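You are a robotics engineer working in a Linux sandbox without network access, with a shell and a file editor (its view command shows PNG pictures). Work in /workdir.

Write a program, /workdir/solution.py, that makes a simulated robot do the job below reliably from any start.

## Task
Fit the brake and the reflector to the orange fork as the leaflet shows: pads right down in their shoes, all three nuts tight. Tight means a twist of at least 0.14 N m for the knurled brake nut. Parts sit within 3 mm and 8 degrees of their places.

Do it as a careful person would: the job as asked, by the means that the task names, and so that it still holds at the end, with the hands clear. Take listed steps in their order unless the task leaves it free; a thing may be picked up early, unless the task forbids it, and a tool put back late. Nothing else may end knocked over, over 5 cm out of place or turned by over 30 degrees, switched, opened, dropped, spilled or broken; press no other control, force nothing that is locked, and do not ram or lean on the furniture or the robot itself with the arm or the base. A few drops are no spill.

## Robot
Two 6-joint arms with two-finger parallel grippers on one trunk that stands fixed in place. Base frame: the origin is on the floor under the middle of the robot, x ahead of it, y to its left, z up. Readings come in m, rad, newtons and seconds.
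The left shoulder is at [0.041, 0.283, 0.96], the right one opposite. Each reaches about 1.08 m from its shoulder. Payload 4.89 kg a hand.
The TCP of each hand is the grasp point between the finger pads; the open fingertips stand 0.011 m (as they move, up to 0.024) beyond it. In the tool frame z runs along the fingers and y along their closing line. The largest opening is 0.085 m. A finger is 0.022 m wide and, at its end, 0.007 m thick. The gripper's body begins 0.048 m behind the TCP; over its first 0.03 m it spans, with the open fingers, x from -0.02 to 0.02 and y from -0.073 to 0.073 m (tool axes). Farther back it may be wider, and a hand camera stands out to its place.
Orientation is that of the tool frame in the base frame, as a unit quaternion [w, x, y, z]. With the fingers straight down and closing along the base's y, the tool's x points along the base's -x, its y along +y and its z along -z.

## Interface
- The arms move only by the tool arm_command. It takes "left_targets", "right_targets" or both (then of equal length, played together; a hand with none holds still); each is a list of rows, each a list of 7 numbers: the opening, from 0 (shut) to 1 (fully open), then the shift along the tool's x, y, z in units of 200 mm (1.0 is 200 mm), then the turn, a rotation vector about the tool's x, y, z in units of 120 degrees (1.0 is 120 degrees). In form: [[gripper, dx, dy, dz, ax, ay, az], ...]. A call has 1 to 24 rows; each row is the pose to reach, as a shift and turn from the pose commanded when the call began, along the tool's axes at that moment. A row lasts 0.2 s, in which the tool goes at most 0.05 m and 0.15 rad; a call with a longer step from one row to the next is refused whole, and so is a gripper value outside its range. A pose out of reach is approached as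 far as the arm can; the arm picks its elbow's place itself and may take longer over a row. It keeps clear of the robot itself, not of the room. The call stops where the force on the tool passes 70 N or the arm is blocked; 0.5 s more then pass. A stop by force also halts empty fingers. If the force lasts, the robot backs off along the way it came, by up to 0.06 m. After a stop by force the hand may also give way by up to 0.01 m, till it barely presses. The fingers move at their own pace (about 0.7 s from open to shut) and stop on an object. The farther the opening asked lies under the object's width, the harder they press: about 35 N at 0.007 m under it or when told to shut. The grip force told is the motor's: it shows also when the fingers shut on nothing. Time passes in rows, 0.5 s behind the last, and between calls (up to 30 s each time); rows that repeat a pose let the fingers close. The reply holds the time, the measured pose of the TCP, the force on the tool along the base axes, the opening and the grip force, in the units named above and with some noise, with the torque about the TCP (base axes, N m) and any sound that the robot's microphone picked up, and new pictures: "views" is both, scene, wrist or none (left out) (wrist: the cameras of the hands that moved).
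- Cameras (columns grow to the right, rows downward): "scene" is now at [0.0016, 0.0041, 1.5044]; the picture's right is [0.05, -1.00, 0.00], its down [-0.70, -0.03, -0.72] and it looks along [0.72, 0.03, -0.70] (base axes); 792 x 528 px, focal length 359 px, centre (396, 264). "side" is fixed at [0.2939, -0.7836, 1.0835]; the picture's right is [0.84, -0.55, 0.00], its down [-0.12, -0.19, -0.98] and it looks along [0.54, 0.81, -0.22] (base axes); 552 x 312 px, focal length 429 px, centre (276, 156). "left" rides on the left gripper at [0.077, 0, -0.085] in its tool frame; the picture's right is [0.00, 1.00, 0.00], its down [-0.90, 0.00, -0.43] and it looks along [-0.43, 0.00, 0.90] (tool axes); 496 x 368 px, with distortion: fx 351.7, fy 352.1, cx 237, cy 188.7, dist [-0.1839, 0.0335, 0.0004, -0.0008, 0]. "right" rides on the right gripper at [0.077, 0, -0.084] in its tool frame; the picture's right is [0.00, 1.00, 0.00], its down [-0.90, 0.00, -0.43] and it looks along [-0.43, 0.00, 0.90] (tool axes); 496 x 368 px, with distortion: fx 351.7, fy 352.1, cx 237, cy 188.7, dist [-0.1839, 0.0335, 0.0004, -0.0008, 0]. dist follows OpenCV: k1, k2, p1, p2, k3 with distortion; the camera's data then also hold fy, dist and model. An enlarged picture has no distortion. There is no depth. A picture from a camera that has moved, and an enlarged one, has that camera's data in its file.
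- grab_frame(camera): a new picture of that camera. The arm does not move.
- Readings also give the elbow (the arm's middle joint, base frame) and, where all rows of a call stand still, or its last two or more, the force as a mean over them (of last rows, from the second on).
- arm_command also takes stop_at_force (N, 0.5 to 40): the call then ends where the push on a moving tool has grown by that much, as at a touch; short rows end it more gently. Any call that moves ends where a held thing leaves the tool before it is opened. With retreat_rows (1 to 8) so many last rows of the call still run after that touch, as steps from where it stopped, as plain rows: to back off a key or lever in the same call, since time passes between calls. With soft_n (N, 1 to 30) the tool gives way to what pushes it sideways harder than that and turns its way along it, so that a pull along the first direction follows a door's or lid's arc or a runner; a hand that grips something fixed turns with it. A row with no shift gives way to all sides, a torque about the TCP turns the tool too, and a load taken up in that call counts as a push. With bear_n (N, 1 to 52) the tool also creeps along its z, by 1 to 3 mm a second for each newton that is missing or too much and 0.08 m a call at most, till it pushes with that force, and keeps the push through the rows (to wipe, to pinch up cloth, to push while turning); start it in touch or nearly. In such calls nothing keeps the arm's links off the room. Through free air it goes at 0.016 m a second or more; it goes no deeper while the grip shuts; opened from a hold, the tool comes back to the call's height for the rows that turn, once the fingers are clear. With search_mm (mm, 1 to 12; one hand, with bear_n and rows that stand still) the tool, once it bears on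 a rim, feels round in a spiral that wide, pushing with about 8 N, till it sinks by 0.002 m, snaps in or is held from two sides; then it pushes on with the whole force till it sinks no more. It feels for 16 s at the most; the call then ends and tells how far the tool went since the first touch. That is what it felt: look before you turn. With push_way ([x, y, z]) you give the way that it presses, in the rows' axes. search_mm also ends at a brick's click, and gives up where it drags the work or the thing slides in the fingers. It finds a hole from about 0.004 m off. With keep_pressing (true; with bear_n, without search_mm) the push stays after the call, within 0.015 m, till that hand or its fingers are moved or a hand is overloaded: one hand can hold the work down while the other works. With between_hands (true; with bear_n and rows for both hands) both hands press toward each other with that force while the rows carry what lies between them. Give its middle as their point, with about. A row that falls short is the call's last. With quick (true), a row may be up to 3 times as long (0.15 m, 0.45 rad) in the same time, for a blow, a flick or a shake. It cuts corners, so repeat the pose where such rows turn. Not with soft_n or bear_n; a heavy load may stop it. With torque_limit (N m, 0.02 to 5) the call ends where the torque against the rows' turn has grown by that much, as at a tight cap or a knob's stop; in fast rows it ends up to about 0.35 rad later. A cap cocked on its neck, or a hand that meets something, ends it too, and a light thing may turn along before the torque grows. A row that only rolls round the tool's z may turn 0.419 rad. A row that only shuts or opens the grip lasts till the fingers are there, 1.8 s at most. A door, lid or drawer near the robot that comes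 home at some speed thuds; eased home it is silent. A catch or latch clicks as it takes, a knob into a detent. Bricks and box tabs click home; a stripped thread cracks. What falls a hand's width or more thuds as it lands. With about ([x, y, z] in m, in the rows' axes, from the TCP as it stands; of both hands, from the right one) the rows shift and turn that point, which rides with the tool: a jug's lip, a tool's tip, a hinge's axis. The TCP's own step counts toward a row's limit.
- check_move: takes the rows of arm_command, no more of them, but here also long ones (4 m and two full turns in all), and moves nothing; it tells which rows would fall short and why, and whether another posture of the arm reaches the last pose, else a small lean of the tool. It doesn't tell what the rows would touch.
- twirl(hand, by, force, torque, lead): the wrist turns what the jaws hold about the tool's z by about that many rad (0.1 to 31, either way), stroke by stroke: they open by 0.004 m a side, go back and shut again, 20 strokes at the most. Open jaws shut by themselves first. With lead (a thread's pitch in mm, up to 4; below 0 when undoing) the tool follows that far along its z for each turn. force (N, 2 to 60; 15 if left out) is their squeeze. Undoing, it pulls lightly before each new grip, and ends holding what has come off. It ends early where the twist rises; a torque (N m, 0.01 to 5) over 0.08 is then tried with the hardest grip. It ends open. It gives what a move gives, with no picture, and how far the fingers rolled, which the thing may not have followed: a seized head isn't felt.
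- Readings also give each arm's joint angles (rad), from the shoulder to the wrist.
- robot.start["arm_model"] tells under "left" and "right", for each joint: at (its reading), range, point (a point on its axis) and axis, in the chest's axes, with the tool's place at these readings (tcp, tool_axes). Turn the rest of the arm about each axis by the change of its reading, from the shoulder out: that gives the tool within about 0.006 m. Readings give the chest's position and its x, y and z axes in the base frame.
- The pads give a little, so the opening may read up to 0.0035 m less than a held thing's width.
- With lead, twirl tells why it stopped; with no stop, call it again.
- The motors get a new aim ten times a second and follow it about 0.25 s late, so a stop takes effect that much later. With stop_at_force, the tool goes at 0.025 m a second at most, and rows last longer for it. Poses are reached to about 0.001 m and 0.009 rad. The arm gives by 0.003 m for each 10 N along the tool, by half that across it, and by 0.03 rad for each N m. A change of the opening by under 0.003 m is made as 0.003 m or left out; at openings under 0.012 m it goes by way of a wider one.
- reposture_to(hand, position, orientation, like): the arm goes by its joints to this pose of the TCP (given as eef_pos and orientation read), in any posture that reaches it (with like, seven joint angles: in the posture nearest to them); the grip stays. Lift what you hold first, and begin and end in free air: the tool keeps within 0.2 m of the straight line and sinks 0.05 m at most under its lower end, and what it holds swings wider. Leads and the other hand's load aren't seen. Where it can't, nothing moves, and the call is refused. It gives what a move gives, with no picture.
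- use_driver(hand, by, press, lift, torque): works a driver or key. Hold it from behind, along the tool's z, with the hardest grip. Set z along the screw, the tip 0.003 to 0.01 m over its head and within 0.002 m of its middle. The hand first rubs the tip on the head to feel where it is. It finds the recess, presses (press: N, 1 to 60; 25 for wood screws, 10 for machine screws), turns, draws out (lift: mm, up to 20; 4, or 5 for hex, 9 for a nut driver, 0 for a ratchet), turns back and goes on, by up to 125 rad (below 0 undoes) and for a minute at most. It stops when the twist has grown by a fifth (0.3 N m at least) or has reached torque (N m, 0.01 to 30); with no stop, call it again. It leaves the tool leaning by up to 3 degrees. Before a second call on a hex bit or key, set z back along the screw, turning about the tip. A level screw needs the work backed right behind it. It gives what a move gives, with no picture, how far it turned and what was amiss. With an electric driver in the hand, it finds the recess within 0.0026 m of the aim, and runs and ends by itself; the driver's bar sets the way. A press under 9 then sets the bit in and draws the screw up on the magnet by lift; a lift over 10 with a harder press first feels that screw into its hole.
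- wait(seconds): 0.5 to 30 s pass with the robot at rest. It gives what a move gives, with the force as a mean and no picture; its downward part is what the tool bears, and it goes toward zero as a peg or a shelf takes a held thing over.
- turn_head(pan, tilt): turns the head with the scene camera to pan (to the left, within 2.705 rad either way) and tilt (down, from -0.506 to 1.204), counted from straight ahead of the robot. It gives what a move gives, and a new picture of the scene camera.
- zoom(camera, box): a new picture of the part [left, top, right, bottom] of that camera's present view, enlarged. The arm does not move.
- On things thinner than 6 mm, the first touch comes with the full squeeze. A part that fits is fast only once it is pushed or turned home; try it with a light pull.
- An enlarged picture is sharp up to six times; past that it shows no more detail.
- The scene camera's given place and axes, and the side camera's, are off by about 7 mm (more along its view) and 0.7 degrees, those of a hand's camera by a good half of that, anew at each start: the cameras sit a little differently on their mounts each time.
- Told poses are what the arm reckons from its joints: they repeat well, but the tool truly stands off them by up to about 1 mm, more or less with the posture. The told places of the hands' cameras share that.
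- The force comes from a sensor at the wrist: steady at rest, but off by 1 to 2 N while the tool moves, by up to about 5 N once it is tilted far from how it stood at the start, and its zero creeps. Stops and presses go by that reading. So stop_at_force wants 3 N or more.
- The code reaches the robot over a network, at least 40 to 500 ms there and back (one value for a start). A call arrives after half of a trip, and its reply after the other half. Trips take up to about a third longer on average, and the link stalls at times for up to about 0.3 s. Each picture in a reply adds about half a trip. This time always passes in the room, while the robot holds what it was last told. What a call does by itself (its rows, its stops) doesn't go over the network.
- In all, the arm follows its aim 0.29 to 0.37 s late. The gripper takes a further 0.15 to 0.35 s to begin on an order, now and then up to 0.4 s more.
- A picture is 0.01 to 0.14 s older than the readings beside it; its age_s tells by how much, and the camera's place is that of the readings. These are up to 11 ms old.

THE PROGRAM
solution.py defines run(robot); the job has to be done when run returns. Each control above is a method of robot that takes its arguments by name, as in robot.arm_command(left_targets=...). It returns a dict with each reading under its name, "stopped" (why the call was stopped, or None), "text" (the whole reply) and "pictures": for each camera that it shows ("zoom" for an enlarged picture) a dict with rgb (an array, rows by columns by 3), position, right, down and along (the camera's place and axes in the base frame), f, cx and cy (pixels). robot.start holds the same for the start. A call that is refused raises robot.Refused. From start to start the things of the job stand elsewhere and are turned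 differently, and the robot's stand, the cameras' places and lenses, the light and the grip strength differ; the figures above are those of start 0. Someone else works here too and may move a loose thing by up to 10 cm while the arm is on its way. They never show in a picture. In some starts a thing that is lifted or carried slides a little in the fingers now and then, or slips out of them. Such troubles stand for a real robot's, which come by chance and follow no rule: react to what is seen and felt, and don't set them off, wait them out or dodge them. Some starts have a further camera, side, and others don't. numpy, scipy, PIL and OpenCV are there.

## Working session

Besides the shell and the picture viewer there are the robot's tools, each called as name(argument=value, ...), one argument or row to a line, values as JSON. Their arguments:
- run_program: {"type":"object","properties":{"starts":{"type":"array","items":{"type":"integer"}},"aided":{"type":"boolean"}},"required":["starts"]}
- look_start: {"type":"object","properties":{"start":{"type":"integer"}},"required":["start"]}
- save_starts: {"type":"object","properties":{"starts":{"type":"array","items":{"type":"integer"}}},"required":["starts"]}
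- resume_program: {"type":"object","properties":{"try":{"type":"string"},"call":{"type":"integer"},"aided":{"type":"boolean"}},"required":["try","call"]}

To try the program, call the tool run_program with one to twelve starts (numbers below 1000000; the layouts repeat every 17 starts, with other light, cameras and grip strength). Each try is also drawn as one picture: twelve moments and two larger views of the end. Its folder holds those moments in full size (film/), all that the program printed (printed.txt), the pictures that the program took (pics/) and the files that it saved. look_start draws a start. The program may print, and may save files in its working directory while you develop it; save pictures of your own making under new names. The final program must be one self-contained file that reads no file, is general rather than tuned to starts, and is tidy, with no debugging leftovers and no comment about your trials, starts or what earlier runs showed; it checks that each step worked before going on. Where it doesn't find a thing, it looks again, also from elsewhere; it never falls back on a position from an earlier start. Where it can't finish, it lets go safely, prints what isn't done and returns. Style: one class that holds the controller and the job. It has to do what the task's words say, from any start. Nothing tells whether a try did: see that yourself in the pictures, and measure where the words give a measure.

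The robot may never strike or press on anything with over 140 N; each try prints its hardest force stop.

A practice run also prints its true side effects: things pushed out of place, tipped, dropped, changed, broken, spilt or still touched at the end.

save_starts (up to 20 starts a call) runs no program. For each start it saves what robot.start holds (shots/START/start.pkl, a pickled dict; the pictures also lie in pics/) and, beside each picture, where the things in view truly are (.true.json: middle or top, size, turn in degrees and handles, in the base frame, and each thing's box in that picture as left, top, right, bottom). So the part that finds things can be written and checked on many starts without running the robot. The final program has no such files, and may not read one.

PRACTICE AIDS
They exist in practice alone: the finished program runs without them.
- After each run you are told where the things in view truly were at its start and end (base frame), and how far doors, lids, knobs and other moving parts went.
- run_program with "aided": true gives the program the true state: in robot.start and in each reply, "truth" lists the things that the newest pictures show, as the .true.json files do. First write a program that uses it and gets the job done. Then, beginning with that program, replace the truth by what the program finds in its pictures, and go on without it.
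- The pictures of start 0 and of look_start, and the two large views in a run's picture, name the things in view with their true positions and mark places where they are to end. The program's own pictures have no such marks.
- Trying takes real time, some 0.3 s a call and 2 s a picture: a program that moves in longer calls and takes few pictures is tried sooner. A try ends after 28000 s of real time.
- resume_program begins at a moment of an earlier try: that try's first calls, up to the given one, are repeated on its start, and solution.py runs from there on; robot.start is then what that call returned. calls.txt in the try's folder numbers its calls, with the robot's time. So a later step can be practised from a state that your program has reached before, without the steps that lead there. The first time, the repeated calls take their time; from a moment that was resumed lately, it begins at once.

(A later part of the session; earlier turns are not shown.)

```bash
cd /workdir; ls runs | tail -20; for s in 524 307; do echo == $s; grep '^X' runs/041_start$s/log.txt | cut -c1-260; done
```

```text
038_start179
038_start307
038_start310
038_start512
038_start522
038_start525
040_start48
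040_start511
040_start514
040_start518
040_start519
040_start521
040_start523
040_start524
040_start525
040_start536
040_start538
040_start539
041_start307
041_start524
== 524
X h 6.2 -155 lean 6
X round1 -123 0.12 -124 grip 22.6
X open  0.02:1 0.03:0 0.04:0 yaw -124
X shut  0.14:1 0.15:1 0.16:1 0.17:1 0.18:0 0.19:1 0.2:0 yaw -124
X shut  0.14:1 0.15:1 0.16:1 0.17:1 0.18:1 0.19:0 0.2:0 yaw -125
X plain [-3, -1, 7, 9, 13, 11, 11, 10, 8, 4, 3, -1, 1] F [ 3.  -0.7 -0.7] gap 17.7 yaw -125
X side [-1, -1, 4, 9, 14, 12, 8, 8, 6, 4, 3, 0, 2] F [-0.5  0.2  0.3] gap 17.7 yaw -125
X roll [-5, 3, 6, 11, 14, 15, 13, 8, 11, 7, 6, 5, 4] F [ 1.9 -2.5  1.2] gap 18.0 yaw -125
X down [-5, 2, 3, 9, 13, 13, 10, 8, 10, 5, 5, 1, 6] F [ 4.4 -0.9  1.7] gap 17.7 yaw -126
X edge -8 [-1, 2, 3, 7, 7, 14, 11, 13, 10, 6, 4, 2, 6] F [ 5.7 -2.1  0.1] gap 17.7 yaw -126
X edge 8 [-9, 4, 5, 8, 8, 13, 12, 8, 2, 6, 6, 13, 16] F [7.1 7.5 0.1] gap 17.0 yaw -126
X TWIRL  0.14:0 0.15:0 -126
X top 20 [4, 5, 3, 5, 7, 11, 8] [ -6.7 -11.8  24.5] gap 13.6 -126
== 307
X h 6.2 -75 lean 6
X round1 -53 0.167 -53 grip 22.7
X open  0.02:0 0.03:0 yaw -53
X shut  0.14:1 0.15:1 0.16:1 0.17:1 0.18:1 0.19:1 0.2:1 0.22:0 0.24:0 yaw -53
X shut  0.14:1 0.15:1 0.16:1 0.17:1 0.18:1 0.19:1 0.2:1 0.22:0 0.24:0 yaw -54
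X plain [4, 18, 12, 11, 12, 8, 6, 4, 4, 10, 12, 19, 18] F [2.7 0.2 0.1] gap 18.0 yaw -55
X side [2, 18, 15, 14, 12, 9, 7, 7, 5, 9, 14, 18, 15] F [-1.1  1.4 -0.3] gap 17.6 yaw -55
X roll [0, 16, 15, 12, 14, 10, 8, 6, 5, 7, 14, 21, 18] F [6.4 1.1 0.1] gap 18.0 yaw -56
X down [-1, 15, 12, 15, 12, 12, 9, 8, 3, 7, 11, 16, 18] F [6.1 0.1 1.1] gap 17.6 yaw -56
X edge -8 [2, 13, 15, 16, 14, 12, 9, 9, 7, 6, 9, 16, 16] F [ 7.3  2.6 -0.1] gap 17.6 yaw -60
X edge 8 [-1, 10, 12, 17, 15, 9, 7, 9, 10, 8, 17, 0, 1] F [10.8 11.   0.1] gap 16.5 yaw -60
X TWIRL  0.14:1 0.15:1 0.16:0 0.17:1 0.18:0 -60
X top 20 [5, 6, 6, 11, 12, 14, 13] [-5.3 -9.9 19.1] gap 13.6 -61
X top 40 [8, 10, 8, 13, 14, 15, 26] [-15.2 -22.3  42.2] gap 15.2 -61
```

```bash
cd /workdir; cat dev/y8.py; cat dev/make.sh; wc -l src/*.py
```

```text
def run(robot):
    j=begin(robot);st=j.steps();j.survey()
    j.put_on(*st[-2]);st[-2][0].pose=pose_on(st[-2][1])
    nut,seat=st[-1];j.screw=lambda *a:True;j.put_on(nut,seat)
    T=j.reach_nut(nut,seat);H=j.hand;P=T.axis[:3,3].copy();h=offset(nut,seat)[2]
    def Y():
        for cam in (H,'scene'):
            r=j.robot.grab_frame(camera=cam)
            L=[t for t in _things(r) if 'nut' in t['name'] and norm(1000*np.array(t['centre'][:2])-P[:2])<10]
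            if L: return int(L[0]['yaw'])
    G=lambda:j.reply[H+'_grasp_force']
    print('X h',round(h,1),Y(),'lean',round(np.degrees(np.arccos(-(T.axis@T.grasp)[2,2].clip(-1,1)))))
    j.run_down(T,7.2);y=Y();t=j.twist_held(T);print('X round1',y,round(t,3),Y(),'grip',G())
    j.swing(T,0,24);save(j);pickle.dump(T,open('turning.pkl','wb'))
    def limits(gap,L,a0=25):
        out=''
        for lim in L:
            j.swing(T,a0*DEG,24);j.take_bearings(.7);j.swing(T,-25*DEG,gap,torque_limit=lim);s=bool(j.reply['stopped']);out+=f' {lim}:{int(s)}'
            if not s and out.count(':0')>1: break
        return out+f' yaw {Y()}'
    print('X open',limits(24,(.02,.03,.04,.06,.08)))
    print('X shut',limits(0,(.14,.15,.16,.17,.18,.19,.2,.22,.24,.26,.28)))
    print('X shut',limits(0,(.14,.15,.16,.17,.18,.19,.2,.22,.24,.26,.28),35))
    def curve(gap,pre=None):
        A=np.linspace(18,-18,13)*DEG;idle=[]
        for a in A[::3]: j.swing(T,a,24);idle.append(tz(j,T.axis))
        base=np.polyfit(A[::3],idle,1);j.swing(T,A[0],24);f0=j.force();j.swing(T,A[0],gap);out=[];g=T.grasp
        if pre is not None: T.grasp=pre(g)
        for a in A: j.swing(T,a,gap);out.append(round(100*(tz(j,T.axis)-np.polyval(base,a))))
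        f=j.force()-f0;gp=j.gap(H);T.grasp=g;j.swing(T,A[-1],gap);j.swing(T,0,24)
        return f'{out} F {f} gap {gp:.1f} yaw {Y()}'
    def regrasp(g):
        j.swing(T,0,24);j.move(shift(z=15)@T.axis@T.grasp,5);T.grasp=g;j.move(shift(z=15)@T.axis@T.grasp,5);j.move(T.axis@T.grasp,2.5,stop_at_force=5)
    g0=T.grasp
    print('X plain',curve(0))
    print('X side',curve(0,lambda g:g@shift(y=1)))
    about=shift(z=6.5)
    print('X roll',curve(0,lambda g:about@turn(*g[:3,0]*5*DEG)@inv(about)@g))
    print('X down',curve(0,lambda g:shift(z=-1.5)@g))
    for off in (-8,8):
        regrasp(g0@shift(x=off));print('X edge',off,curve(0))
    V=shift(z=3)@turn(z=np.arctan2(*g0[1::-1,0]))@leaning(0,0)@shift(z=-finger_tip(18))
    if reach(H,T.axis@V)>5 and reach(H,shift(z=15)@T.axis@V)>2:
        regrasp(V);out=''
        for q in (.14,.15,.16,.17,.18,.2,.22,.24):
            j.reply=j.robot.twirl(hand=H,by=1.0,force=60,torque=q,lead=1);out+=f' {q}:{int(bool(j.reply["stopped"]))}'
            if out.count(':0')>1: break
        print('X TWIRL',out,Y())
        j.aim[H]=j.tool(H);j.opening[H]=j.gap(H)
    regrasp(g0);j.swing(T,18*DEG,24);j.move(shift(z=13)@j.aim[H],5);j.set_opening(12.5);f0=j.force();t0=tz(j,T.axis)
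    for F in (20,40):
        j.move(shift(z=-10)@j.aim[H],1,stop_at_force=5)
        for _ in range(8):
            p=j.force()-f0
            if p[2]>F-2: break
            j.move(shift(z=-min(3,max(1,.25*(F-p[2]))))@j.aim[H])
        out=[];a0=j.aim[H]
        for p in swung(T.axis,a0,0,-36*DEG,.09)[1:]:
            j.follow([p]);out.append(round(100*(tz(j,T.axis)-t0)))
        print('X top',F,out,j.force()-f0,'gap',j.gap(H),Y())
        j.move(shift(z=13)@T.axis@turn(z=-18*DEG)@g0,4);j.follow(swung(T.axis,j.aim[H],0,36*DEG))
    j.draw_off(18)
#!/bin/bash
# usage: make.sh [dev-tail]; builds dev/job.py and solution.py
cd /workdir; cat src/[a-e]_*.py > dev/job.py
if [ -n "$1" ]; then printf 'import sys; sys.path.insert(0,"/workdir/dev")\n' > solution.py; cat dev/job.py dev/harness.py "$1" >> solution.py; else cp dev/job.py solution.py; fi
  225 src/a_geom.py
  175 src/b_kit.py
  297 src/c_vision.py
  217 src/d_control.py
  746 src/e_job.py
 1660 total
```

```bash
cd /workdir; cat src/e_job.py | sed -n 1,380p
```

```text
    # ---- finding the kit

    def lay_out(self):
        """The fixtures of the kit's board, and its parts with the holders in which to seek them first."""
        self.board, self.fork = Record(name="board", pose=np.eye(4)), make_thing("fork", STUDS, np.eye(4))
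        rests = [make_thing("rest", rest(), shift(x, -135)) for x in (-345, 235)]
        pockets = [make_thing("pocket", pocket(), shift(x, -175)) for x in (-165, -120)]
        pegs = [make_thing("peg", peg(), shift(*place)) for place in
                ((-65, -185), (-17, -185), (-65, -130), (-17, -130), (50, -160), (100, -160), (150, -160))]
        posts = [make_seat(thing, shift(z=42), 8) for thing in rests]
        slots = [make_seat(thing, turn(z=angle), 14, 2) for thing in pockets for angle in (0, np.pi)]
        pins = [make_seat(thing, shift(z=12), 7) for thing in pegs]

        def rolled(*angles):
            return [turn(x=angle * DEG) for angle in angles]

        def rings(name, radius, height, colour, levels, stands):
            rolls = height > 5
            sites = ([(shift(z=z), 2 * radius, (z - levels[0]) / 100) for z in levels]
                     + [(shift(radius - 3, 0, height / 2) @ ALONG_Z, height, MAKESHIFT_COST)] * rolls)
            return [make_part(name, ring(radius, height), colour, pose_on(stand), sites, stands, is_round=True,
                              flip=shift(z=height) @ turn(x=np.pi), lying=rolled(0, 90)[:1 + rolls])
                    for stand in stands]

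        self.arms = [make_part(name, brake_arm(side), "grey", None,
                               [(shift(30, 20.2 * side, z), 18, abs(z - 4) / 200) for z in (6, -4, 12, -14, -26)]
                               + [(shift(z=9) @ turn(z=(90 + off) * DEG), 23, abs(off) / 300)
                                  for off in (0, -15, 15, -30, 30, -40, 40)]
                               + [(shift(z=8) @ ALONG_Z, 16, MAKESHIFT_COST),
                                  (shift(55, side, 11.5) @ turn(z=(90 + 6 * side) * DEG), 12, MAKESHIFT_COST)],
                               posts, [(-4, 0, 16), (4, 0, 16), (70, 0, 16)],
                               lying=rolled(55 * side, 90, -90, 180), propped=rolled(0, 28 * side))
                     for name, side in (("clamp arm", -1), ("cradle arm", 1))]
        self.pads = [make_part("pad", pad(), "red", thing.pose,
                               [(shift(z=z) @ ALONG_Y, 7.9, 0) for z in (54, 57)]
                               + [(shift(0, -3.5, z), 12, 0.3 if z > 50 else MAKESHIFT_COST) for z in (54, 57, 42, 30)]
                               + [(shift(z=30) @ ALONG_Z, 60, MAKESHIFT_COST)]
                               + [(shift(0, -2.4, z), 11.5, MAKESHIFT_COST + 1) for z in (50, 35)],
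                               slots, sight=22 * DEG, flip=shift(z=60) @ turn(y=np.pi), propped=rolled(0),
                               lying=[turn(x=90 * DEG) @ turn(z=angle * DEG) for angle in (0, 106, 180)],
                               cants=[shift(y=-3) @ turn(z=angle * DEG) @ shift(y=3) for angle in (-16, 16)])
                     for thing in pockets]
        self.washers = rings("washer", 9, 2, "brass", (1,), pins[:2])
        self.sleeves = rings("sleeve", 7, 12, "grey", (9,), pins[2:4])
        self.nuts = rings("nut", 9, 10, "grey", (6, 8, 10), pins[4:])
        arch = [shift(29.9 + 51.7 * np.cos(angle), 50 * np.sin(angle)) @ turn(z=angle)
                for angle in np.arange(-105, 106, 15) * DEG]
        self.booster = make_part("booster", booster(), "red", shift(-385, 0, 12),
                                 [(site @ shift(z=z), 18.5, z / 20) for z in (3, 5.5) for site in arch],
                                 marks=[(x, y, 5) for x in (-5, 3) for y in (-42, 42)], flip=shift(z=5) @ turn(x=np.pi))
        self.reflector = make_part("reflector", reflector(), "grey", shift(331, 0, 10),
                                   [(shift(x, 0, 5) @ ALONG_Y, 52, 0) for x in (42, 50)]
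                                   + [(shift(46, y, z), 36, z / 20) for y in (-19, -15, 15, 19) for z in (4, 6)]
                                   + [(shift(x, 0, 1.5) @ ALONG_Y, 18, MAKESHIFT_COST) for x in (0, 12)],
                                   marks=[(0, 0, 3), (19, 0, 3)], lying=rolled(0, 90, -90, 180))
        rails = ([box(x - 3, x + 3, -58, 58, 0, 12) for x in (-363, -323)]
                 + [box(x - 3, x + 3, -26, 26, 0, 10) for x in (345, 381)])
        self.fixtures = [self.fork, make_thing("jig", JIG + rails, np.eye(4)), *rests, *pockets, *pegs]
        self.parts = [*self.arms, *self.pads, *self.washers, *self.sleeves, self.booster, *self.nuts, self.reflector]
        for part in self.parts:
            part.grasps, part.widths, part.looseness = self.grasps(part)

    def spot_jig(self, views, guesses):
        """The kit's rough pose from the orange fork over its blue plate, or None."""
        plate = np.array([(x, y, 6.0) for x in range(-180, 220, 22) for y in (-60, 0, 60)])
        legs = filling(make_shape(LEGS), 90)
        poses, scores = hunt(blob_scorer(views, [("orange", legs), ("blue", plate)], 20), guesses, legs, LEVEL, 20, 2)
        return poses[0] if scores[0] > 0.08 else None

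    def survey(self):
        for hand in HANDS:
            self.hand = hand
            self.park()
        guesses = twist([(x, y, BENCH_HEIGHT, 0, 0, angle * DEG) for x in range(550, 1200, 25)
                         for y in range(-450, 451, 30) for angle in range(0, 360, 12)])
        for pan in (0, 0.4, -0.4):
            self.reply = self.robot.turn_head(pan=pan, tilt=0.7)
            self.kit = self.spot_jig([make_view(self.reply["pictures"]["scene"])], guesses)
            if self.kit is not None:
                break
        else:
            raise RuntimeError("the fork is not in sight")
        for hand, arm, x in zip(HANDS, self.arms[::-1], (-320, 270)):
            self.use(hand)
            views = self.calibrate(np.array([x, -150, 15]))
            self.find_kit()
            arm.last_seen = shift(x, -150)
            arm.pose = next((pose for _, pose in self.spot(arm, views, np.array([x, -150]), 170)), None)

    def calibrate(self, point):
        """Learn how the camera of the hand in use sits on its mount; gives the views used."""
        views = [view for aside in ((-70, -25, 0), (0, 45, 20), (70, -25, 0))
                 for view in self.inspect(point + aside, 140, 1)]
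        for distance, half in ((210, 80), (250, 100)):
            views += self.inspect(point, half, 5, distance)
            result = calibrate(views)
            if result is not None:
                self.mount[self.hand] = result[0]
                for view in views:
                    view.camera = view.told @ result[0]
                return views
        raise RuntimeError(f"the {self.hand} camera shows too little to measure by")

    def find_kit(self):
        """Measure the kit's pose with the camera of the hand in use."""
        for distance in (220, 260, 300):
            views = self.inspect(np.array([40, 0, 60]), 0.5 * distance, 3, distance)
            guesses = self.kit @ twist([(x, y, 0, 0, 0, angle * DEG) for x in range(-120, 121, 15)
                                        for y in range(-120, 121, 15) for angle in range(-30, 31, 6)])
            rough = self.spot_jig(views, guesses)
            if rough is not None:
                self.kit = fit(views, make_shape(STUDS + PLATE), rough, np.array([8, 4, 4, 0, 0, 0.02]),
                               screens=[(make_shape(LEGS, 50), rough)])[0]
                self.kit, score = fit(views, self.fork.shape, self.kit, np.array([1.5, 1.5, 1.5, 0, 0, 0.005]),
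                                      screens=self.screens(self.fork))
                if score > 0.4:
                    return
        raise RuntimeError("the fork's studs can't be made out")

    # ---- finding the parts

    def spot(self, part, views, around, span, likely=()):
        """The scores and poses, best first, at which a part may show in these views within `span` of a point."""
        steps = np.linspace(-span, span, int(2 * span / np.clip(part.size / 2, 5, 14)) + 1)
        angles = range(0, 180, 30) if part.is_round else range(0, 360, 18)
        headings = twist([(0, 0, 0, 0, 0, angle * DEG) for angle in angles])
        places = twist([(around[0] + x, around[1] + y, 0, 0, 0, 0) for x in steps for y in steps])
        places[:, 2, 3] = ground(places[:, :3, 3])
        places = self.kit @ places[places[:, 2, 3] < 10]
        if not views or not len(places):
            return []
        known = [(thing.shape, self.kit @ thing.pose) for thing in self.things(part, *self.fixtures[1:])]
        blobs, guesses = blob_scorer(views, [(part.colour, part.filling[:40])], 8, known), list(likely)

        def likeness(poses, blur):
            return blobs(poses, blur) + outline_scores(views, part.shape, poses, blur / 2)

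        level = ((places[:, None] @ headings @ lie).reshape(-1, 4, 4) for lie in part.lying + part.propped)
        for poses in (*level, tumbled(part, views, places, known)):
            poses = ranked(blobs, poses, 5)[0][:1500]
            for jitter in (LEVEL, np.ones(6)):
                guesses += list(inv(self.kit) @ hunt(likeness, poses, part.filling, jitter, 3 + part.size / 12, 2)[0])
        guesses = list(likely) + list(inv(self.kit) @ ranked(likeness, self.kit @ guesses, 1.5)[0][:6])
        others = np.array([(other.pose @ other.middle)[:3, 3] for other in self.things(part, *self.fixtures)])
        measured, found = [self.measure_loose(part, views, guess) for guess in guesses], []
        for pose, score in sorted(measured, key=lambda pair: -pair[1]):
            middle = (pose @ part.middle)[:3, 3]
            if score > 0.36 and norm(others - middle, axis=1).min() > 5.5:
                found.append((score, pose))
                others = np.vstack([others, middle])
        return found

    def face(self, point):
        """Change hands if the other one is much nearer to a point of the kit's frame."""
        point = carry(self.kit, point[None])[0]
        self.use(min(HANDS, key=lambda hand: norm(point - SHOULDERS[hand]) + 100 * (hand != self.hand)))

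    def confirm(self, part, seat, pose, least):
        """Look closely whether a part lies at about this pose, and note it if it shows well and can be got at."""
        middle = (pose @ part.middle)[:3, 3]
        views = self.inspect(middle, part.size + 18, 4, 170)
        for score, pose in self.spot(part, views, middle, 12, [pose])[:1]:
            part.pose = shift(z=-min(heights(part, pose).min(), 0)) @ pose
            if score > least and (is_caught(part, seat) or self.route(part, seat) is not None):
                return True
        part.pose = None
        return False

    def search(self, part, seat):
        """Find a part: first where it was last seen, then all over the board and round it."""
        last = (part.last_seen @ part.middle)[:3, 3]
        likely = [part.last_seen, pose_on(seat, seat.drop * seat.threaded)] + [pose_on(stand) for stand in part.stands]
        places = sorted((np.array([x, y, 10]) for x in range(-450, 451, 180) for y in (-190, -50, 90)),
                        key=lambda place: norm(place - last))
        for distance, least in ((250, 0.62 if part.is_round else 0.46), (210, 0.57 if part.is_round else 0.4)):
            for place in [np.r_[last[:2], min(last[2], 40)]] + places:
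                self.face(place)
                near = [pose for pose in likely if norm((pose[:3, 3] - place)[:2]) < 100]
                found = self.spot(part, self.inspect(place, 130, 3, distance), place, 130, near)
                if any(self.confirm(part, seat, pose, least) for _, pose in found[:3]):
                    return
        raise LookupError(f"the {part.name} is nowhere to be seen and gripped")

    # ---- planning

    def strain(self, hand, tools, rise, sight=None):
        """What each tool pose costs in reach, lean and the slant of its sight; endless where it won't do."""
        spare = np.minimum(reach(hand, tools), reach(hand, shift(z=rise) @ tools))
        lean = np.arccos(-tools[..., 2, 2].clip(-1, 1))
        slant = np.arccos(-(tools[..., 2, :3] @ unit(PINCH - self.eye[hand][:3, 3])).clip(-1, 1))
        cost = 0.15 * lean + 0.03 * np.maximum(0, 25 - spare)
        if sight is None:
            cost += 0.4 * slant ** 2
        else:
            cost += 1.2 * (slant - sight) ** 2 + (slant < sight / 2)
        return np.where((spare > 2) & (lean < 66 * DEG) & (slant < 80 * DEG), cost, np.inf)

    def way_out(self, tool):
        """Poses 10 mm apart that lead back along the fingers, if these are down by the fork; else just the tool's."""
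        x, y, z = carry(inv(self.kit) @ tool, PINCH[None])[0]
        return [tool @ shift(z=-back) for back in range(0, 51 if abs(x) < 270 and abs(y) < 85 and z < 30 else 1, 10)]

    def way_off(self, tool):
        """The way out from a part, and five more steps as near straight up as the open fingers allow."""
        way, up = self.way_out(tool), unit(UP - tool[:3, 1] * tool[2, 1])
        return way + [shift(*rise * up) @ way[-1] for rise in range(10, 51, 10)]

    def grasps(self, part):
        """The tool's poses in a part's frame that grip it, their widths, and their costs in hold and view."""
        thickness = np.ptp(part.shape.points, axis=0).min()
        holds = HOLDS + CORNER_HOLDS * int(thickness < 9) + TIP_HOLDS * int(3 < thickness < 9)
        swings = np.array([turn(z=flip) @ turn(y=roll * DEG) for flip in (-np.pi / 2, np.pi / 2)
                           for roll in np.arange(0, 360, 7.5) if abs(roll - 180) < 113 or len(part.flips) == 1])
        looseness = np.tile([cost for _, _, cost in holds], len(swings))
        eye, results = self.eye["left"], []
        for site, width, cost in part.sites:
            tips = np.array([shift(across, 0, depth - finger_tip(width)) for across, depth, _ in holds])
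            tools = (site @ swings[:, None] @ tips).reshape(-1, 4, 4)
            marks = carry(inv(tools), part.marks).reshape(-1, 3)
            rays = carry(inv(eye), marks)
            out_of_view = (abs(rays[:, :2]) > rays[:, 2:] * [0.75, 0.56]).any(1)
            unseen = (out_of_view | hidden(fingers(width).solids, marks, eye[:3, 3])).reshape(len(tools), -1).mean(1)
            overhang = abs((inv(site) @ part.middle)[1, 3])
            results.append((tools, np.full(len(tools), width), cost + looseness + 0.008 * overhang + 2 * unseen ** 2))
        return [np.concatenate(column) for column in zip(*results)]

    def make_ends(self, part, pose, variants, price, others):
        """For each hand, what each grasp of a part costs at one end of a move, with a `price` for the tool's poses.

        The part is gripped as if turned by one of the variants, which leave it looking the same.
        """
        tools, both, ends = pose @ variants @ part.grasps[:, None], np.vstack([others, carry(pose, part.cloud)]), {}
        for hand in HANDS:
            costs = price(hand, tools)
            ends[hand] = Record(pose=pose, variants=variants, costs=costs, least=costs.min(1), chosen={},
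                                others=others, both=both)
        return ends

    def pickings(self, part, pose):
        """The ends at which a part is taken up.

        A grip like one that failed there costs more, and so do steep fingers on a thin part, since they ride over it.
        """
        def price(hand, tools):
            is_steep = -tools[..., 2, 2] > np.cos(34 * DEG)
            costs = self.strain(hand, self.kit @ tools, 40) + 3 * is_steep * (heights(part, pose).max() < 4)
            for miss in part.misses:
                likeness = (tools[..., :3, 1] @ miss[:3, 1] * (tools[..., :3, 2] @ miss[:3, 2])) ** 8
                costs += likeness / (1 + (norm((tools - miss)[..., :3, 3], axis=-1) / 25) ** 2)
            return costs

        flips = [flip for flip in part.flips if (pose @ flip)[2, 2] > -0.7] or part.flips
        return self.make_ends(part, pose, np.vstack([flip @ part.spins for flip in flips]), price, self.obstacles(part))

    def placings(self, part, seat):
        """The ends at which a part is set on a seat; a nut needs room for its first turn too."""
        def price(hand, tools):
            costs = self.strain(hand, self.kit @ tools, seat.depth + 7, None if seat.base is self.board else part.sight)
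            return np.max([np.roll(costs, count, 1) for count in range(round(first_turn / SPIN) + 1)], 0)

        pose, first_turn, others = pose_on(seat, seat.drop), FIRST_TURN * seat.threaded, self.obstacles(part)
        if seat.threaded:
            others = carry(swung(pose, np.eye(4), 0, first_turn, 0.3), others).reshape(-1, 3)
        return self.make_ends(part, pose, part.spins, price, others)

    def rooms(self, part, hand, end, tool, width):
        """The clearances that a grip needs at one end of a move.

        The open fingers must clear the other things and the part itself, the shut ones only the former.
        A part that is drawn out from under the fork must clear them too.
        """
        yield self.clearance(hand, tool, width + 6, end.both)
        yield self.clearance(hand, tool, width, end.others)
        way = inv(self.kit) @ self.way_off(self.kit @ tool)
        for pose in way[1::2]:
            yield self.clearance(hand, pose, width + 6, end.both)
        for pose in way[2:] if len(self.way_out(self.kit @ tool)) > 1 else ():
            yield self.part_clearance(part, pose @ inv(tool) @ end.pose, end.others) + 2

    def refine(self, part, hand, end, number):
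        """Choose the variant for a grasp at one end, with its clearance counted into the cost."""
        costs = end.costs[number]
        order, end.least[number], end.chosen[number] = np.argsort(costs), np.inf, None
        for index in (*order[:6], *order[6::3]):
            if costs[index] >= end.least[number]:
                break
            tool = end.pose @ end.variants[index] @ part.grasps[number]
            for room in itertools.accumulate(self.rooms(part, hand, end, tool, part.widths[number]), min):
                if room <= 0.8:
                    break
            cost = costs[index] + 0.4 * max(0, 2.7 - room)
            if room > 0.8 and cost < end.least[number]:
                end.least[number], end.chosen[number] = cost, end.variants[index]

    def plan(self, part, pickings, placings, limit=np.inf):
        """The cheapest hand and grasp that suit both ends of a move, or None if none costs less than the limit."""
        best = None
        for hand in sorted(HANDS, key=lambda hand: hand != self.hand):
            first, last = pickings[hand], placings[hand]
            while True:
                totals = part.looseness + first.least + last.least + 0.2 * (hand != self.hand)
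                number = totals.argmin()
                if totals[number] >= limit:
                    break
                rough = [end for end in (first, last) if number not in end.chosen]
                if rough:
                    self.refine(part, hand, rough[0], number)
                else:
                    limit = totals[number]
                    best = Record(cost=limit, hand=hand, width=part.widths[number], grasp=part.grasps[number],
                                  turned=first.chosen[number], spin=last.chosen[number])
        return best

    def plan_strokes(self, nut, seat):
        """The hand, its grasp at mid stroke and its swing each way that turn a nut on its stud."""
        axis, cloud, best = pose_on(seat), self.obstacles(nut), Record(merit=-np.inf)
        spins = np.array([turn(z=angle) for angle in np.arange(0, 360, 5) * DEG])
        for hand, lean in itertools.product(HANDS, np.arange(-60, 61, 6) * DEG):
            side = np.copysign(11, lean)
            lowest_corner = shift(side * (abs(lean) / (45 * DEG) - 1), 0, 2.5)
            grasps = spins @ lowest_corner @ leaning(lean, 0) @ shift(side, 0, -finger_tip(NUT_WIDTH))
            free = np.array([reach(hand, self.kit @ tool) > 6 and reach(hand, shift(z=20) @ self.kit @ tool) > 2
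                             and self.clearance(hand, tool, NUT_WIDTH + 6, cloud) > 1.8 for tool in axis @ grasps])
            for count in range(1, 9):
                free = free & np.roll(free, 1) & np.roll(free, -1)
                merit = count - 2 * abs(lean) - 2 * (hand != self.hand) - (lean < 0)
                if free.any() and merit > best.merit:
                    roomy = np.argmax(np.where(free, reach(hand, self.kit @ axis @ grasps), -1))
                    best = Record(merit=merit, hand=hand, grasp=grasps[roomy], swing=5 * count * DEG)
        if best.merit == -np.inf:
            raise RuntimeError("no hand can turn the nut")
        return best

    def bare_spots(self, part):
        """Seats on the open board for a part, one for each way that it can lie and point."""
        cloud = self.obstacles(part)
        places = np.array(list(itertools.product(range(-300, 301, 15), range(-200, -109, 15))))
        openness = cdist(places, cloud[::5, :2]).min(1)
        places = places[np.argsort(0.1 * norm(places - (part.pose @ part.middle)[:2, 3], axis=1) - openness)[:40]]
        for lie in part.lying:
            for heading in range(0, 360, 360 if part.is_round and lie[2, 2] > 0.5 else 45):
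                poses = (shift(*place) @ turn(z=heading * DEG) @ lie for place in places)
                free = (pose for pose in poses if self.part_clearance(part, pose, cloud) > 14)
                yield from (make_seat(self.board, pose, 0) for pose in itertools.islice(free, 1))

    def route(self, part, seat):
        """The first move on a part's cheapest way to its seat, which may lead over stands and spots for new grips."""
        stands = [stand for stand in part.stands
                  if not any(is_caught(other, stand) for other in self.things(part, *self.fixtures))]
        goal, *stops = (Record(seat=stop, pose=pose_on(stop), cost=np.inf, placings=None, first=None)
                        for stop in (seat, *stands, *self.bare_spots(part)))
        here = Record(pose=part.pose, cost=0.0, first=None)
        while here is not None and here.cost < goal.cost:
            stops, pickings = [stop for stop in stops if stop is not here], self.pickings(part, here.pose)
            for stop in (goal, *stops):
                spent = here.cost + REGRIP_COST * (stop is not goal)
                limit = min(stop.cost, goal.cost - 0.5 * (stop is not goal)) - spent
                if limit > 0.1:
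                    stop.placings = stop.placings or self.placings(part, stop.seat)
                    plan = self.plan(part, pickings, stop.placings, limit)
                    if plan is not None:
                        stop.cost, stop.first = spent + plan.cost, here.first or Record(seat=stop.seat, **vars(plan))
            here = min(stops, key=lambda stop: stop.cost, default=None)
        return goal.first

    # ---- measuring

    def lose(self, part, pose, why="is not where it should be"):
        """Note that a part has to be sought anew, beginning at this pose."""
        part.last_seen, part.pose = inv(self.kit) @ pose, None
        if part is self.load:
            self.load = None
        raise RuntimeError(f"the {part.name} {why}")

    def measure_part(self, part, views, guess, place, height, tilt):
        """The pose in the kit's frame of a part near a guess, and how well it shows there: 0 if sunk in the board."""
        guess, slack = self.kit @ guess, np.array([place, place, height, tilt, tilt, 0.03 * place])
        pose, score = fit(views, part.shape, guess, slack, shift(*(guess @ part.middle)[:3, 3]), self.screens(part))
        pose = inv(self.kit) @ pose
```

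```bash
cd /workdir; cat src/e_job.py | sed -n 380,750p
```

```text
        pose = inv(self.kit) @ pose
        return pose, score * (heights(part, pose).min() > -4)

    def measure_loose(self, part, views, guess):
        """Like measure_part for a part at any tilt; it is taken to lie or stand squarely if it shows as well so."""
        guess = max((guess @ flip for flip in part.flips), key=lambda pose: pose[2, 2])
        pose, score = self.measure_part(part, views, guess, 2, 2, 0.06)
        square, rival = self.measure_part(part, views, squared(part, pose), 1, 1, 0)
        return (square, rival) if rival > score - 0.03 else (pose, score)

    def measure_load(self):
        """See how the part lies in the fingers. One view tells little along its line of sight, so that stays."""
        part, tool, (across, _, along) = self.load, self.tool(self.hand), PINCH - self.eye[self.hand][:3, 3]
        guess, pinch = tool @ self.grip, tool @ shift(*PINCH) @ turn(y=np.arctan2(across, along))
        view, screens = self.look((guess @ part.middle)[:3, 3], part.size + 12), self.screens()
        slid = fit_blob(view, part.shape, part.colour, guess, np.array([2.5, 0.6, 0.5, 0.03, 0.17, 0.13]), pinch)
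        kept, *rivals = (fit([view], part.shape, pose, np.array([0.8, 0.6, 0.3, 0.01, 0.02, 0.03]), pinch, screens)[0]
                         for pose in (guess, slid, *(guess @ cant for cant in part.cants)))
        gains = [edge_gain(view, part.shape, kept, rival, screens) for rival in rivals]
        self.grip = inv(tool) @ (rivals[np.argmax(gains)] if max(gains) > 0.05 else kept)

    def measure_base(self, base, views, point):
        """See where the fork, a stand or a fitted part is near a point; at need, views from elsewhere are added."""
        if base is self.board:
            return
        is_part = any(base is part for part in self.parts)
        guess, slack = self.kit @ base.pose, np.array([1.5, 1.5, 0.8, 0, 0, 0.04 if is_part else 0.001])
        pose, score = fit(views, base.shape, guess, slack, shift(*point), self.screens(base))
        if score < 0.35:
            more = self.inspect(carry(inv(self.kit), point[None])[0], 60, 3, 190)
            pose, score = fit(more, base.shape, guess, slack, shift(*point), self.screens(base))
            views += more
        if score < 0.35:
            raise RuntimeError(f"the {base.name} can't be made out")
        if is_part:
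            base.pose = inv(self.kit) @ pose
        else:
            self.kit = pose @ inv(base.pose)

    def measure_nut(self, nut):
        """See where a nut stands on its stud."""
        views = self.inspect(nut.pose[:3, 3], 35, 3, 170)
        self.measure_base(self.fork, views, (self.kit @ nut.pose)[:3, 3])
        pose, score = self.measure_part(nut, views, nut.pose, 1, 2, 0)
        if score < 0.42:
            self.lose(nut, self.kit @ nut.pose)
        nut.pose = pose

    def place_of(self, seat, height=0.0):
        return self.kit @ pose_on(seat, height)

    def height_over(self, seat):
        return (self.tool(self.hand) @ self.grip - self.place_of(seat))[2, 3]

    def check_seat(self, part, seat):
        """See how far down its way to a seat a part has come that was just let go."""
        point = (self.place_of(seat) @ part.middle)[:3, 3]
        self.opening[self.hand] = 70
        views = self.look_twice(self.aim[self.hand], point, part.size + 22)
        part.pose = part.last_seen = pose_on(seat)
        try:
            self.measure_base(seat.base, views, point)
        finally:
            part.pose, least = None, 0.42
        for height in np.arange(0, seat.depth / 2 + 6, 4):
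            pose, score = self.measure_part(part, views, pose_on(seat, height), 1, 2, 0.02)
            if score > least:
                part.pose, least = pose, score + 0.05
            if least > 0.65:
                break
        if part.pose is None:
            self.lose(part, self.place_of(seat))

    # ---- handling

    def come_to(self, part, plan):
        """Bring the open hand over a part, and see where it lies now."""
        self.use(plan.hand)
        middle = (part.pose @ part.middle)[:3, 3]
        views = self.inspect(middle, part.size + 14, 2, 170)
        tool = self.kit @ part.pose @ plan.turned @ plan.grasp
        self.opening[self.hand] = 70
        self.travel(self.way_off(tool)[-1], land=False)
        views.append(self.look(carry(self.kit, middle[None])[0], part.size + 10))
        pose, score = self.measure_part(part, views, part.pose, 2, 1, 0.01 if part.is_round else 0.05)
        if score < 0.38:
            self.lose(part, self.kit @ part.pose)
        part.pose = self.measure_part(part, views[-1:], pose, 0.6, 0.1, 0.002)[0] @ plan.turned

    def take(self, part, plan, seat):
        """Grip a part; a flat one on the board is taken with the fingertips down on the wood."""
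        part.misses.append(part.pose @ plan.turned @ plan.grasp)
        self.come_to(part, plan)
        tool = self.kit @ part.pose @ plan.grasp
        way = self.way_off(tool)[-4::-1]
        self.set_opening(plan.width + 6)
        self.settle(way[0], inv(plan.grasp), 0, 0.7)
        way, idle = self.lines(way @ inv(way[0]) @ self.aim[self.hand], 2.6), self.force()
        if self.follow(way, stop_at_force=5) and norm((self.tool(self.hand) - way[-1])[:3, 3]) > 2:
            raise RuntimeError(f"the fingers met something beside the {part.name}")
        if heights(part, part.pose).max() < 7:
            self.bear_down(idle, 3)
        self.set_opening(0)
        self.load, self.width, self.origin = part, plan.width, make_seat(self.board, part.pose, 0)
        self.grip = twist(untwist(inv(self.tool(self.hand)) @ tool) * [1, 0, 1, 0, 1, 0]) @ inv(plan.grasp)
        for stand in (seat, *part.stands):
            if is_caught(part, stand):
                as_found = stand.pose @ turn(z=offset(part, stand)[5])
                self.origin = make_seat(stand.base, as_found, stand.depth, stand.drop)

    def lift(self):
        """Take the held part off its stand, or draw it out from under the fork, where it is not to go back."""
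        way = inv(self.kit) @ self.way_out(self.aim[self.hand])
        if len(way) > 1:
            self.origin.pose = shift(*(way[-1] - way[0])[:2, 3]) @ self.origin.pose
            self.follow(self.lines(self.kit @ way, 5.1))
        else:
            self.slide(self.origin, self.origin.depth + 15, 5)

    def line_up(self, seat, spin, aside):
        """Bring the held part right over a seat, by what the camera shows of both."""
        part, point = self.load, self.place_of(seat, seat.depth - 8)[:3, 3]
        above = self.place_of(seat, seat.depth + 12) @ spin @ inv(self.grip)
        views = self.look_twice(above, point, 30 + part.size / 2)
        self.measure_load()
        self.measure_base(seat.base, views, point)
        home = pose_on(seat, seat.drop) @ spin @ inv(self.grip)
        if seat is not self.origin and self.clearance(self.hand, home, self.width, self.obstacles()) < -3:
            raise RuntimeError(f"the {part.name} has slid too far in the fingers")
        hover = shift(*aside) @ self.place_of(seat, seat.depth + 5) @ spin @ inv(self.grip)
        self.travel(shift(z=6) @ hover)
        self.settle(hover, self.grip, part.size / 2, 0.35 + part.size / 500)

    def slide(self, seat, height, step, **options):
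        """Move the held part along its way to a seat, to this height over it."""
        way = (self.kit @ seat.base.pose)[:3, 2] * (height - self.height_over(seat))
        return self.move(shift(*way) @ self.aim[self.hand], step, **options)

    def bear_down(self, idle, force):
        """Press down in short steps, giving way to the side; says whether the part slid on."""
        caught = self.tool(self.hand)[2, 3]
        for _ in range(14):
            push = self.force() - idle
            if push[2] > force:
                break
            if push[2] < 2 and self.tool(self.hand)[2, 3] < caught - 2.5:
                return True
            step = np.clip(0.15 * (force - push[2]), 0.6, 1.4)
            self.move(shift(*(0.12 * push[:2]).clip(-0.6, 0.6), -step) @ self.aim[self.hand])
        return False

    def insert(self, seat, push):
        """Lower the held part onto a seat; says whether it has gone so far that it may be let go."""
        idle = self.force()
        for _ in range(6):
            if not self.slide(seat, seat.drop if seat.drop and not seat.threaded else -5, 0.8, stop_at_force=4):
                break
            if self.height_over(seat) < seat.drop + 1.5 and not push:
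                break
            if not self.bear_down(idle, max(push, 7)):
                break
        if seat.threaded:
            return self.catch_thread(seat, idle)
        return -4 < self.height_over(seat) < max(seat.drop + 3, seat.depth / 2)

    def catch_thread(self, seat, idle):
        """Turn the nut that rests on its stud; says whether it then holds against a light pull."""
        self.follow(swung(self.place_of(seat), self.aim[self.hand], 0, -FIRST_TURN))
        for _ in range(7):
            self.move(shift(z=1.5) @ self.aim[self.hand])
            if (self.force() - idle)[2] < -3.5:
                return True
        return False

    def place(self, seat, spin):
        """Bring the held part onto a seat, feeling round a little at need; says whether it got there."""
        for count, aside in enumerate(((0, 0), (0, 0), (0.9, 0), (-0.9, 0), (0, 0.9), (0, -0.9))):
            if count:
                self.slide(seat, seat.depth + 10, 5)
            self.line_up(seat, spin, aside)
            if self.insert(seat, seat.push):
                return True
        return False

    def swing(self, turning, end, opening, **options):
        """Set the opening, then swing the hand round a nut's axis to this angle from mid stroke."""
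        tool, aim = turning.axis @ turning.grasp, self.aim[self.hand]
        start = untwist(inv(turning.axis) @ aim @ inv(turning.grasp))[5]
        poses = [aim] * int(opening != self.opening[self.hand]) + list(swung(turning.axis, tool, start, end)[1:])
        self.play([(pose, opening) for pose in poses], **options)

    def run_down(self, turning, turns):
        """Turn a nut clockwise, stroke by stroke; a side pull from it shows where its axis truly is."""
        self.swing(turning, -turning.swing, NUT_WIDTH + 6)
        idle = self.force()
        for _ in range(max(2, round(turns * np.pi / turning.swing))):
            self.swing(turning, turning.swing, NUT_WIDTH + 6)
            self.take_bearings(0.7)
            self.swing(turning, -turning.swing, 0, torque_limit=0.45)
            turning.axis = shift(*(0.04 * (self.force() - idle)[:2]).clip(-0.3, 0.3)) @ turning.axis

    def twist_held(self, turning):
        """The most twist that the nut takes as the fingers turn on it, less the sensor's own reading."""
        angles, twists = np.linspace(20, -20, 13) * DEG, []
        for opening in (NUT_WIDTH + 6, 0):
            self.swing(turning, angles[0], NUT_WIDTH + 6)
            for angle in angles:
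                self.swing(turning, angle, opening)
                lever = (self.tool(self.hand) - turning.axis)[:3, 3] / 1000
                twists.append(self.reply[f"{self.hand}_torque"][2] + np.cross(lever, self.force())[2])
        idle, gripping = np.reshape(twists, (2, -1))
        return np.convolve(gripping - np.polyval(np.polyfit(angles, idle, 1), angles), np.ones(3) / 3, "valid").max()

    def reach_nut(self, nut, seat):
        """Bring the open fingers round a nut on its stud; gives the plan for turning it."""
        plan = self.plan_strokes(nut, seat)
        self.use(plan.hand)
        self.measure_nut(nut)
        plan.axis = self.kit @ shift(*nut.pose[:2, 3], pose_on(seat)[2, 3])
        self.opening[self.hand] = NUT_WIDTH + 8
        self.travel(shift(z=20) @ plan.axis @ plan.grasp)
        if self.move(plan.axis @ plan.grasp, 2.5, stop_at_force=5):
            raise RuntimeError("the fingers met something beside the nut")
        return plan

    def screw(self, nut, seat):
        """Run a nut down its thread and tighten it with the hardest grip; says whether it is down and fast.

        Even where the fingers slip on it, each round takes the nut a little farther.
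        """
        turning = self.reach_nut(nut, seat)
        for turns in (offset(nut, seat)[2] / PITCH + 0.7, 1.2, 0.8, 0.4, 0.4):
            if nut.twist < SURELY_TIGHT:
                self.run_down(turning, turns)
                nut.twist = max(nut.twist, self.twist_held(turning))
        self.draw_off(NUT_WIDTH)
        nut.pose = pose_on(seat, 1)
        self.measure_nut(nut)
        return nut.twist > 0.7 * TIGHT and offset(nut, seat)[2] < 2.5

    def draw_off(self, width):
        """Open the fingers from a thing of this width and take them away."""
        self.set_opening(width + 6)
        self.follow(self.way_off(self.aim[self.hand])[1:-1])

    def let_go(self, seat):
        """Open the fingers from the held part, and see how it has come to lie on this seat."""
        part, self.load = self.load, None
        part.pose = inv(self.kit) @ self.tool(self.hand) @ self.grip
        if seat is not self.origin:
            part.misses.clear()
        self.draw_off(self.width)
        self.check_seat(part, seat)

    def carry_on(self, part, seat):
        """Carry a part to its seat, or to where it can be gripped better for that."""
        plan, part.nudges = self.route(part, seat), 0
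        if plan is None:
            self.lose(part, self.kit @ part.pose, "can't be gripped where it lies")
        self.take(part, plan, seat)
        self.lift()
        if not self.place(plan.seat, plan.spin):
            raise RuntimeError(f"the {part.name} won't go into its place")
        self.let_go(plan.seat)

    def nudge(self, part, seat):
        """Grip a part that is on its way down to its seat, turn it true and press it home."""
        part.nudges += 1
        plan = self.plan(part, self.pickings(part, part.pose), self.placings(part, seat))
        if plan is not None:
            self.take(part, plan, seat)
            askew = 0 if part.is_round else offset(part, seat)[5]
            self.follow(swung(self.place_of(seat), self.aim[self.hand], 0, -askew, 0.02))
            self.insert(seat, seat.push * (1 + part.nudges))
            self.let_go(seat)

    def recover(self):
        """After a mishap, back off, measure the kit anew, and put back what is still held."""
        self.take_bearings(0)
        if self.load is None:
            self.draw_off(min(self.gap(self.hand), 79))
        else:
            self.move(shift(z=50) @ self.aim[self.hand], 5, stop_at_force=15)
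        self.find_kit()
        if self.load is not None:
            self.place(self.origin, np.eye(4))
            self.let_go(self.origin)

    def advance(self, part, seat):
        """Take the next step in fitting a part; says whether it is fitted."""
        if part.pose is None:
            self.search(part, seat)
        if is_on(part, seat):
            return not seat.threaded or self.screw(part, seat)
        if is_caught(part, seat) and part.nudges < 2 and not seat.threaded:
            self.nudge(part, seat)
        else:
            self.carry_on(part, seat)
        return False

    def put_on(self, part, seat):
        """Fit a part, going on after each mishap."""
        trouble, part.fitted, part.nudges = None, False, 0
        for _ in range(24):
            try:
                if trouble is not None:
                    self.recover()
                trouble = None
                part.fitted = self.advance(part, seat)
                if part.fitted:
                    return
            except (RuntimeError, self.robot.Refused) as error:
                trouble = error
        raise RuntimeError(trouble or f"the {part.name} won't go right down")

    # ---- the job

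    def steps(self):
        """The leaflet's parts in order, each with its seat. An arm is set true again once it has its pad."""
        def on_studs(parts, z, **more):
            return [(part, make_seat(self.fork, stud @ shift(z=z), 43 - z, **more))
                    for part, stud in zip(parts, (FAR, NEAR))]

        arms = on_studs(self.arms, 0, play=2.2, slew=1.5 * DEG)
        shoes = shift(30, -23.4, -33) @ turn(z=np.pi), shift(30, 23.4, -33)
        pads = [(part, make_seat(arm, shoe, 49, push=10, play=2.2))
                for part, arm, shoe in zip(self.pads, self.arms, shoes)]
        return [*arms, pads[0], arms[0], pads[1], arms[1],
                *on_studs(self.washers, 16, drop=9, play=4), *on_studs(self.sleeves, 18, drop=2),
                (self.booster, make_seat(self.fork, shift(z=96), 13)),
                *on_studs(self.nuts, 35, drop=5, play=9, threaded=True),
                (self.reflector, make_seat(self.fork, CROWN, 13, play=2.5, slew=5 * DEG)),
                (self.nuts[2], make_seat(self.fork, CROWN @ shift(z=3), 10, drop=5, play=9, threaded=True))]

    def lay_down(self):
        """Lower what is still held till it touches, and open the fingers."""
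        if self.load is not None:
            self.move(shift(z=-400) @ self.aim[self.hand], 4, stop_at_force=4)
            self.load = None
            self.draw_off(self.width)

    def give_up(self, why):
        """Let go safely, take the hands away and say what isn't done."""
        for action in [self.recover] * (self.load is not None) + [self.lay_down, self.park]:
            with contextlib.suppress(RuntimeError, self.robot.Refused):
                action()
        print(f"Stopped: {why}. Not fitted:", ", ".join(part.name for part in self.parts if not part.fitted))

    def work(self):
        """Do the leaflet's steps in order, then take the hands away."""
        steps = self.steps()
        try:
            self.survey()
            for done, (part, seat) in enumerate(steps, 1):
                self.put_on(part, seat)
                if not any(later.base is part for _, later in steps[done:]):
                    part.pose = pose_on(seat)
            self.park()
        except Exception as trouble:
            self.give_up(trouble)
        for nut in self.nuts:
            if nut.fitted and nut.twist < TIGHT:
                print(f"A nut may not be tight: the fingers slipped on it at {nut.twist:.3f} N m.")


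def run(robot):
    BrakeFitter(robot).work()
```

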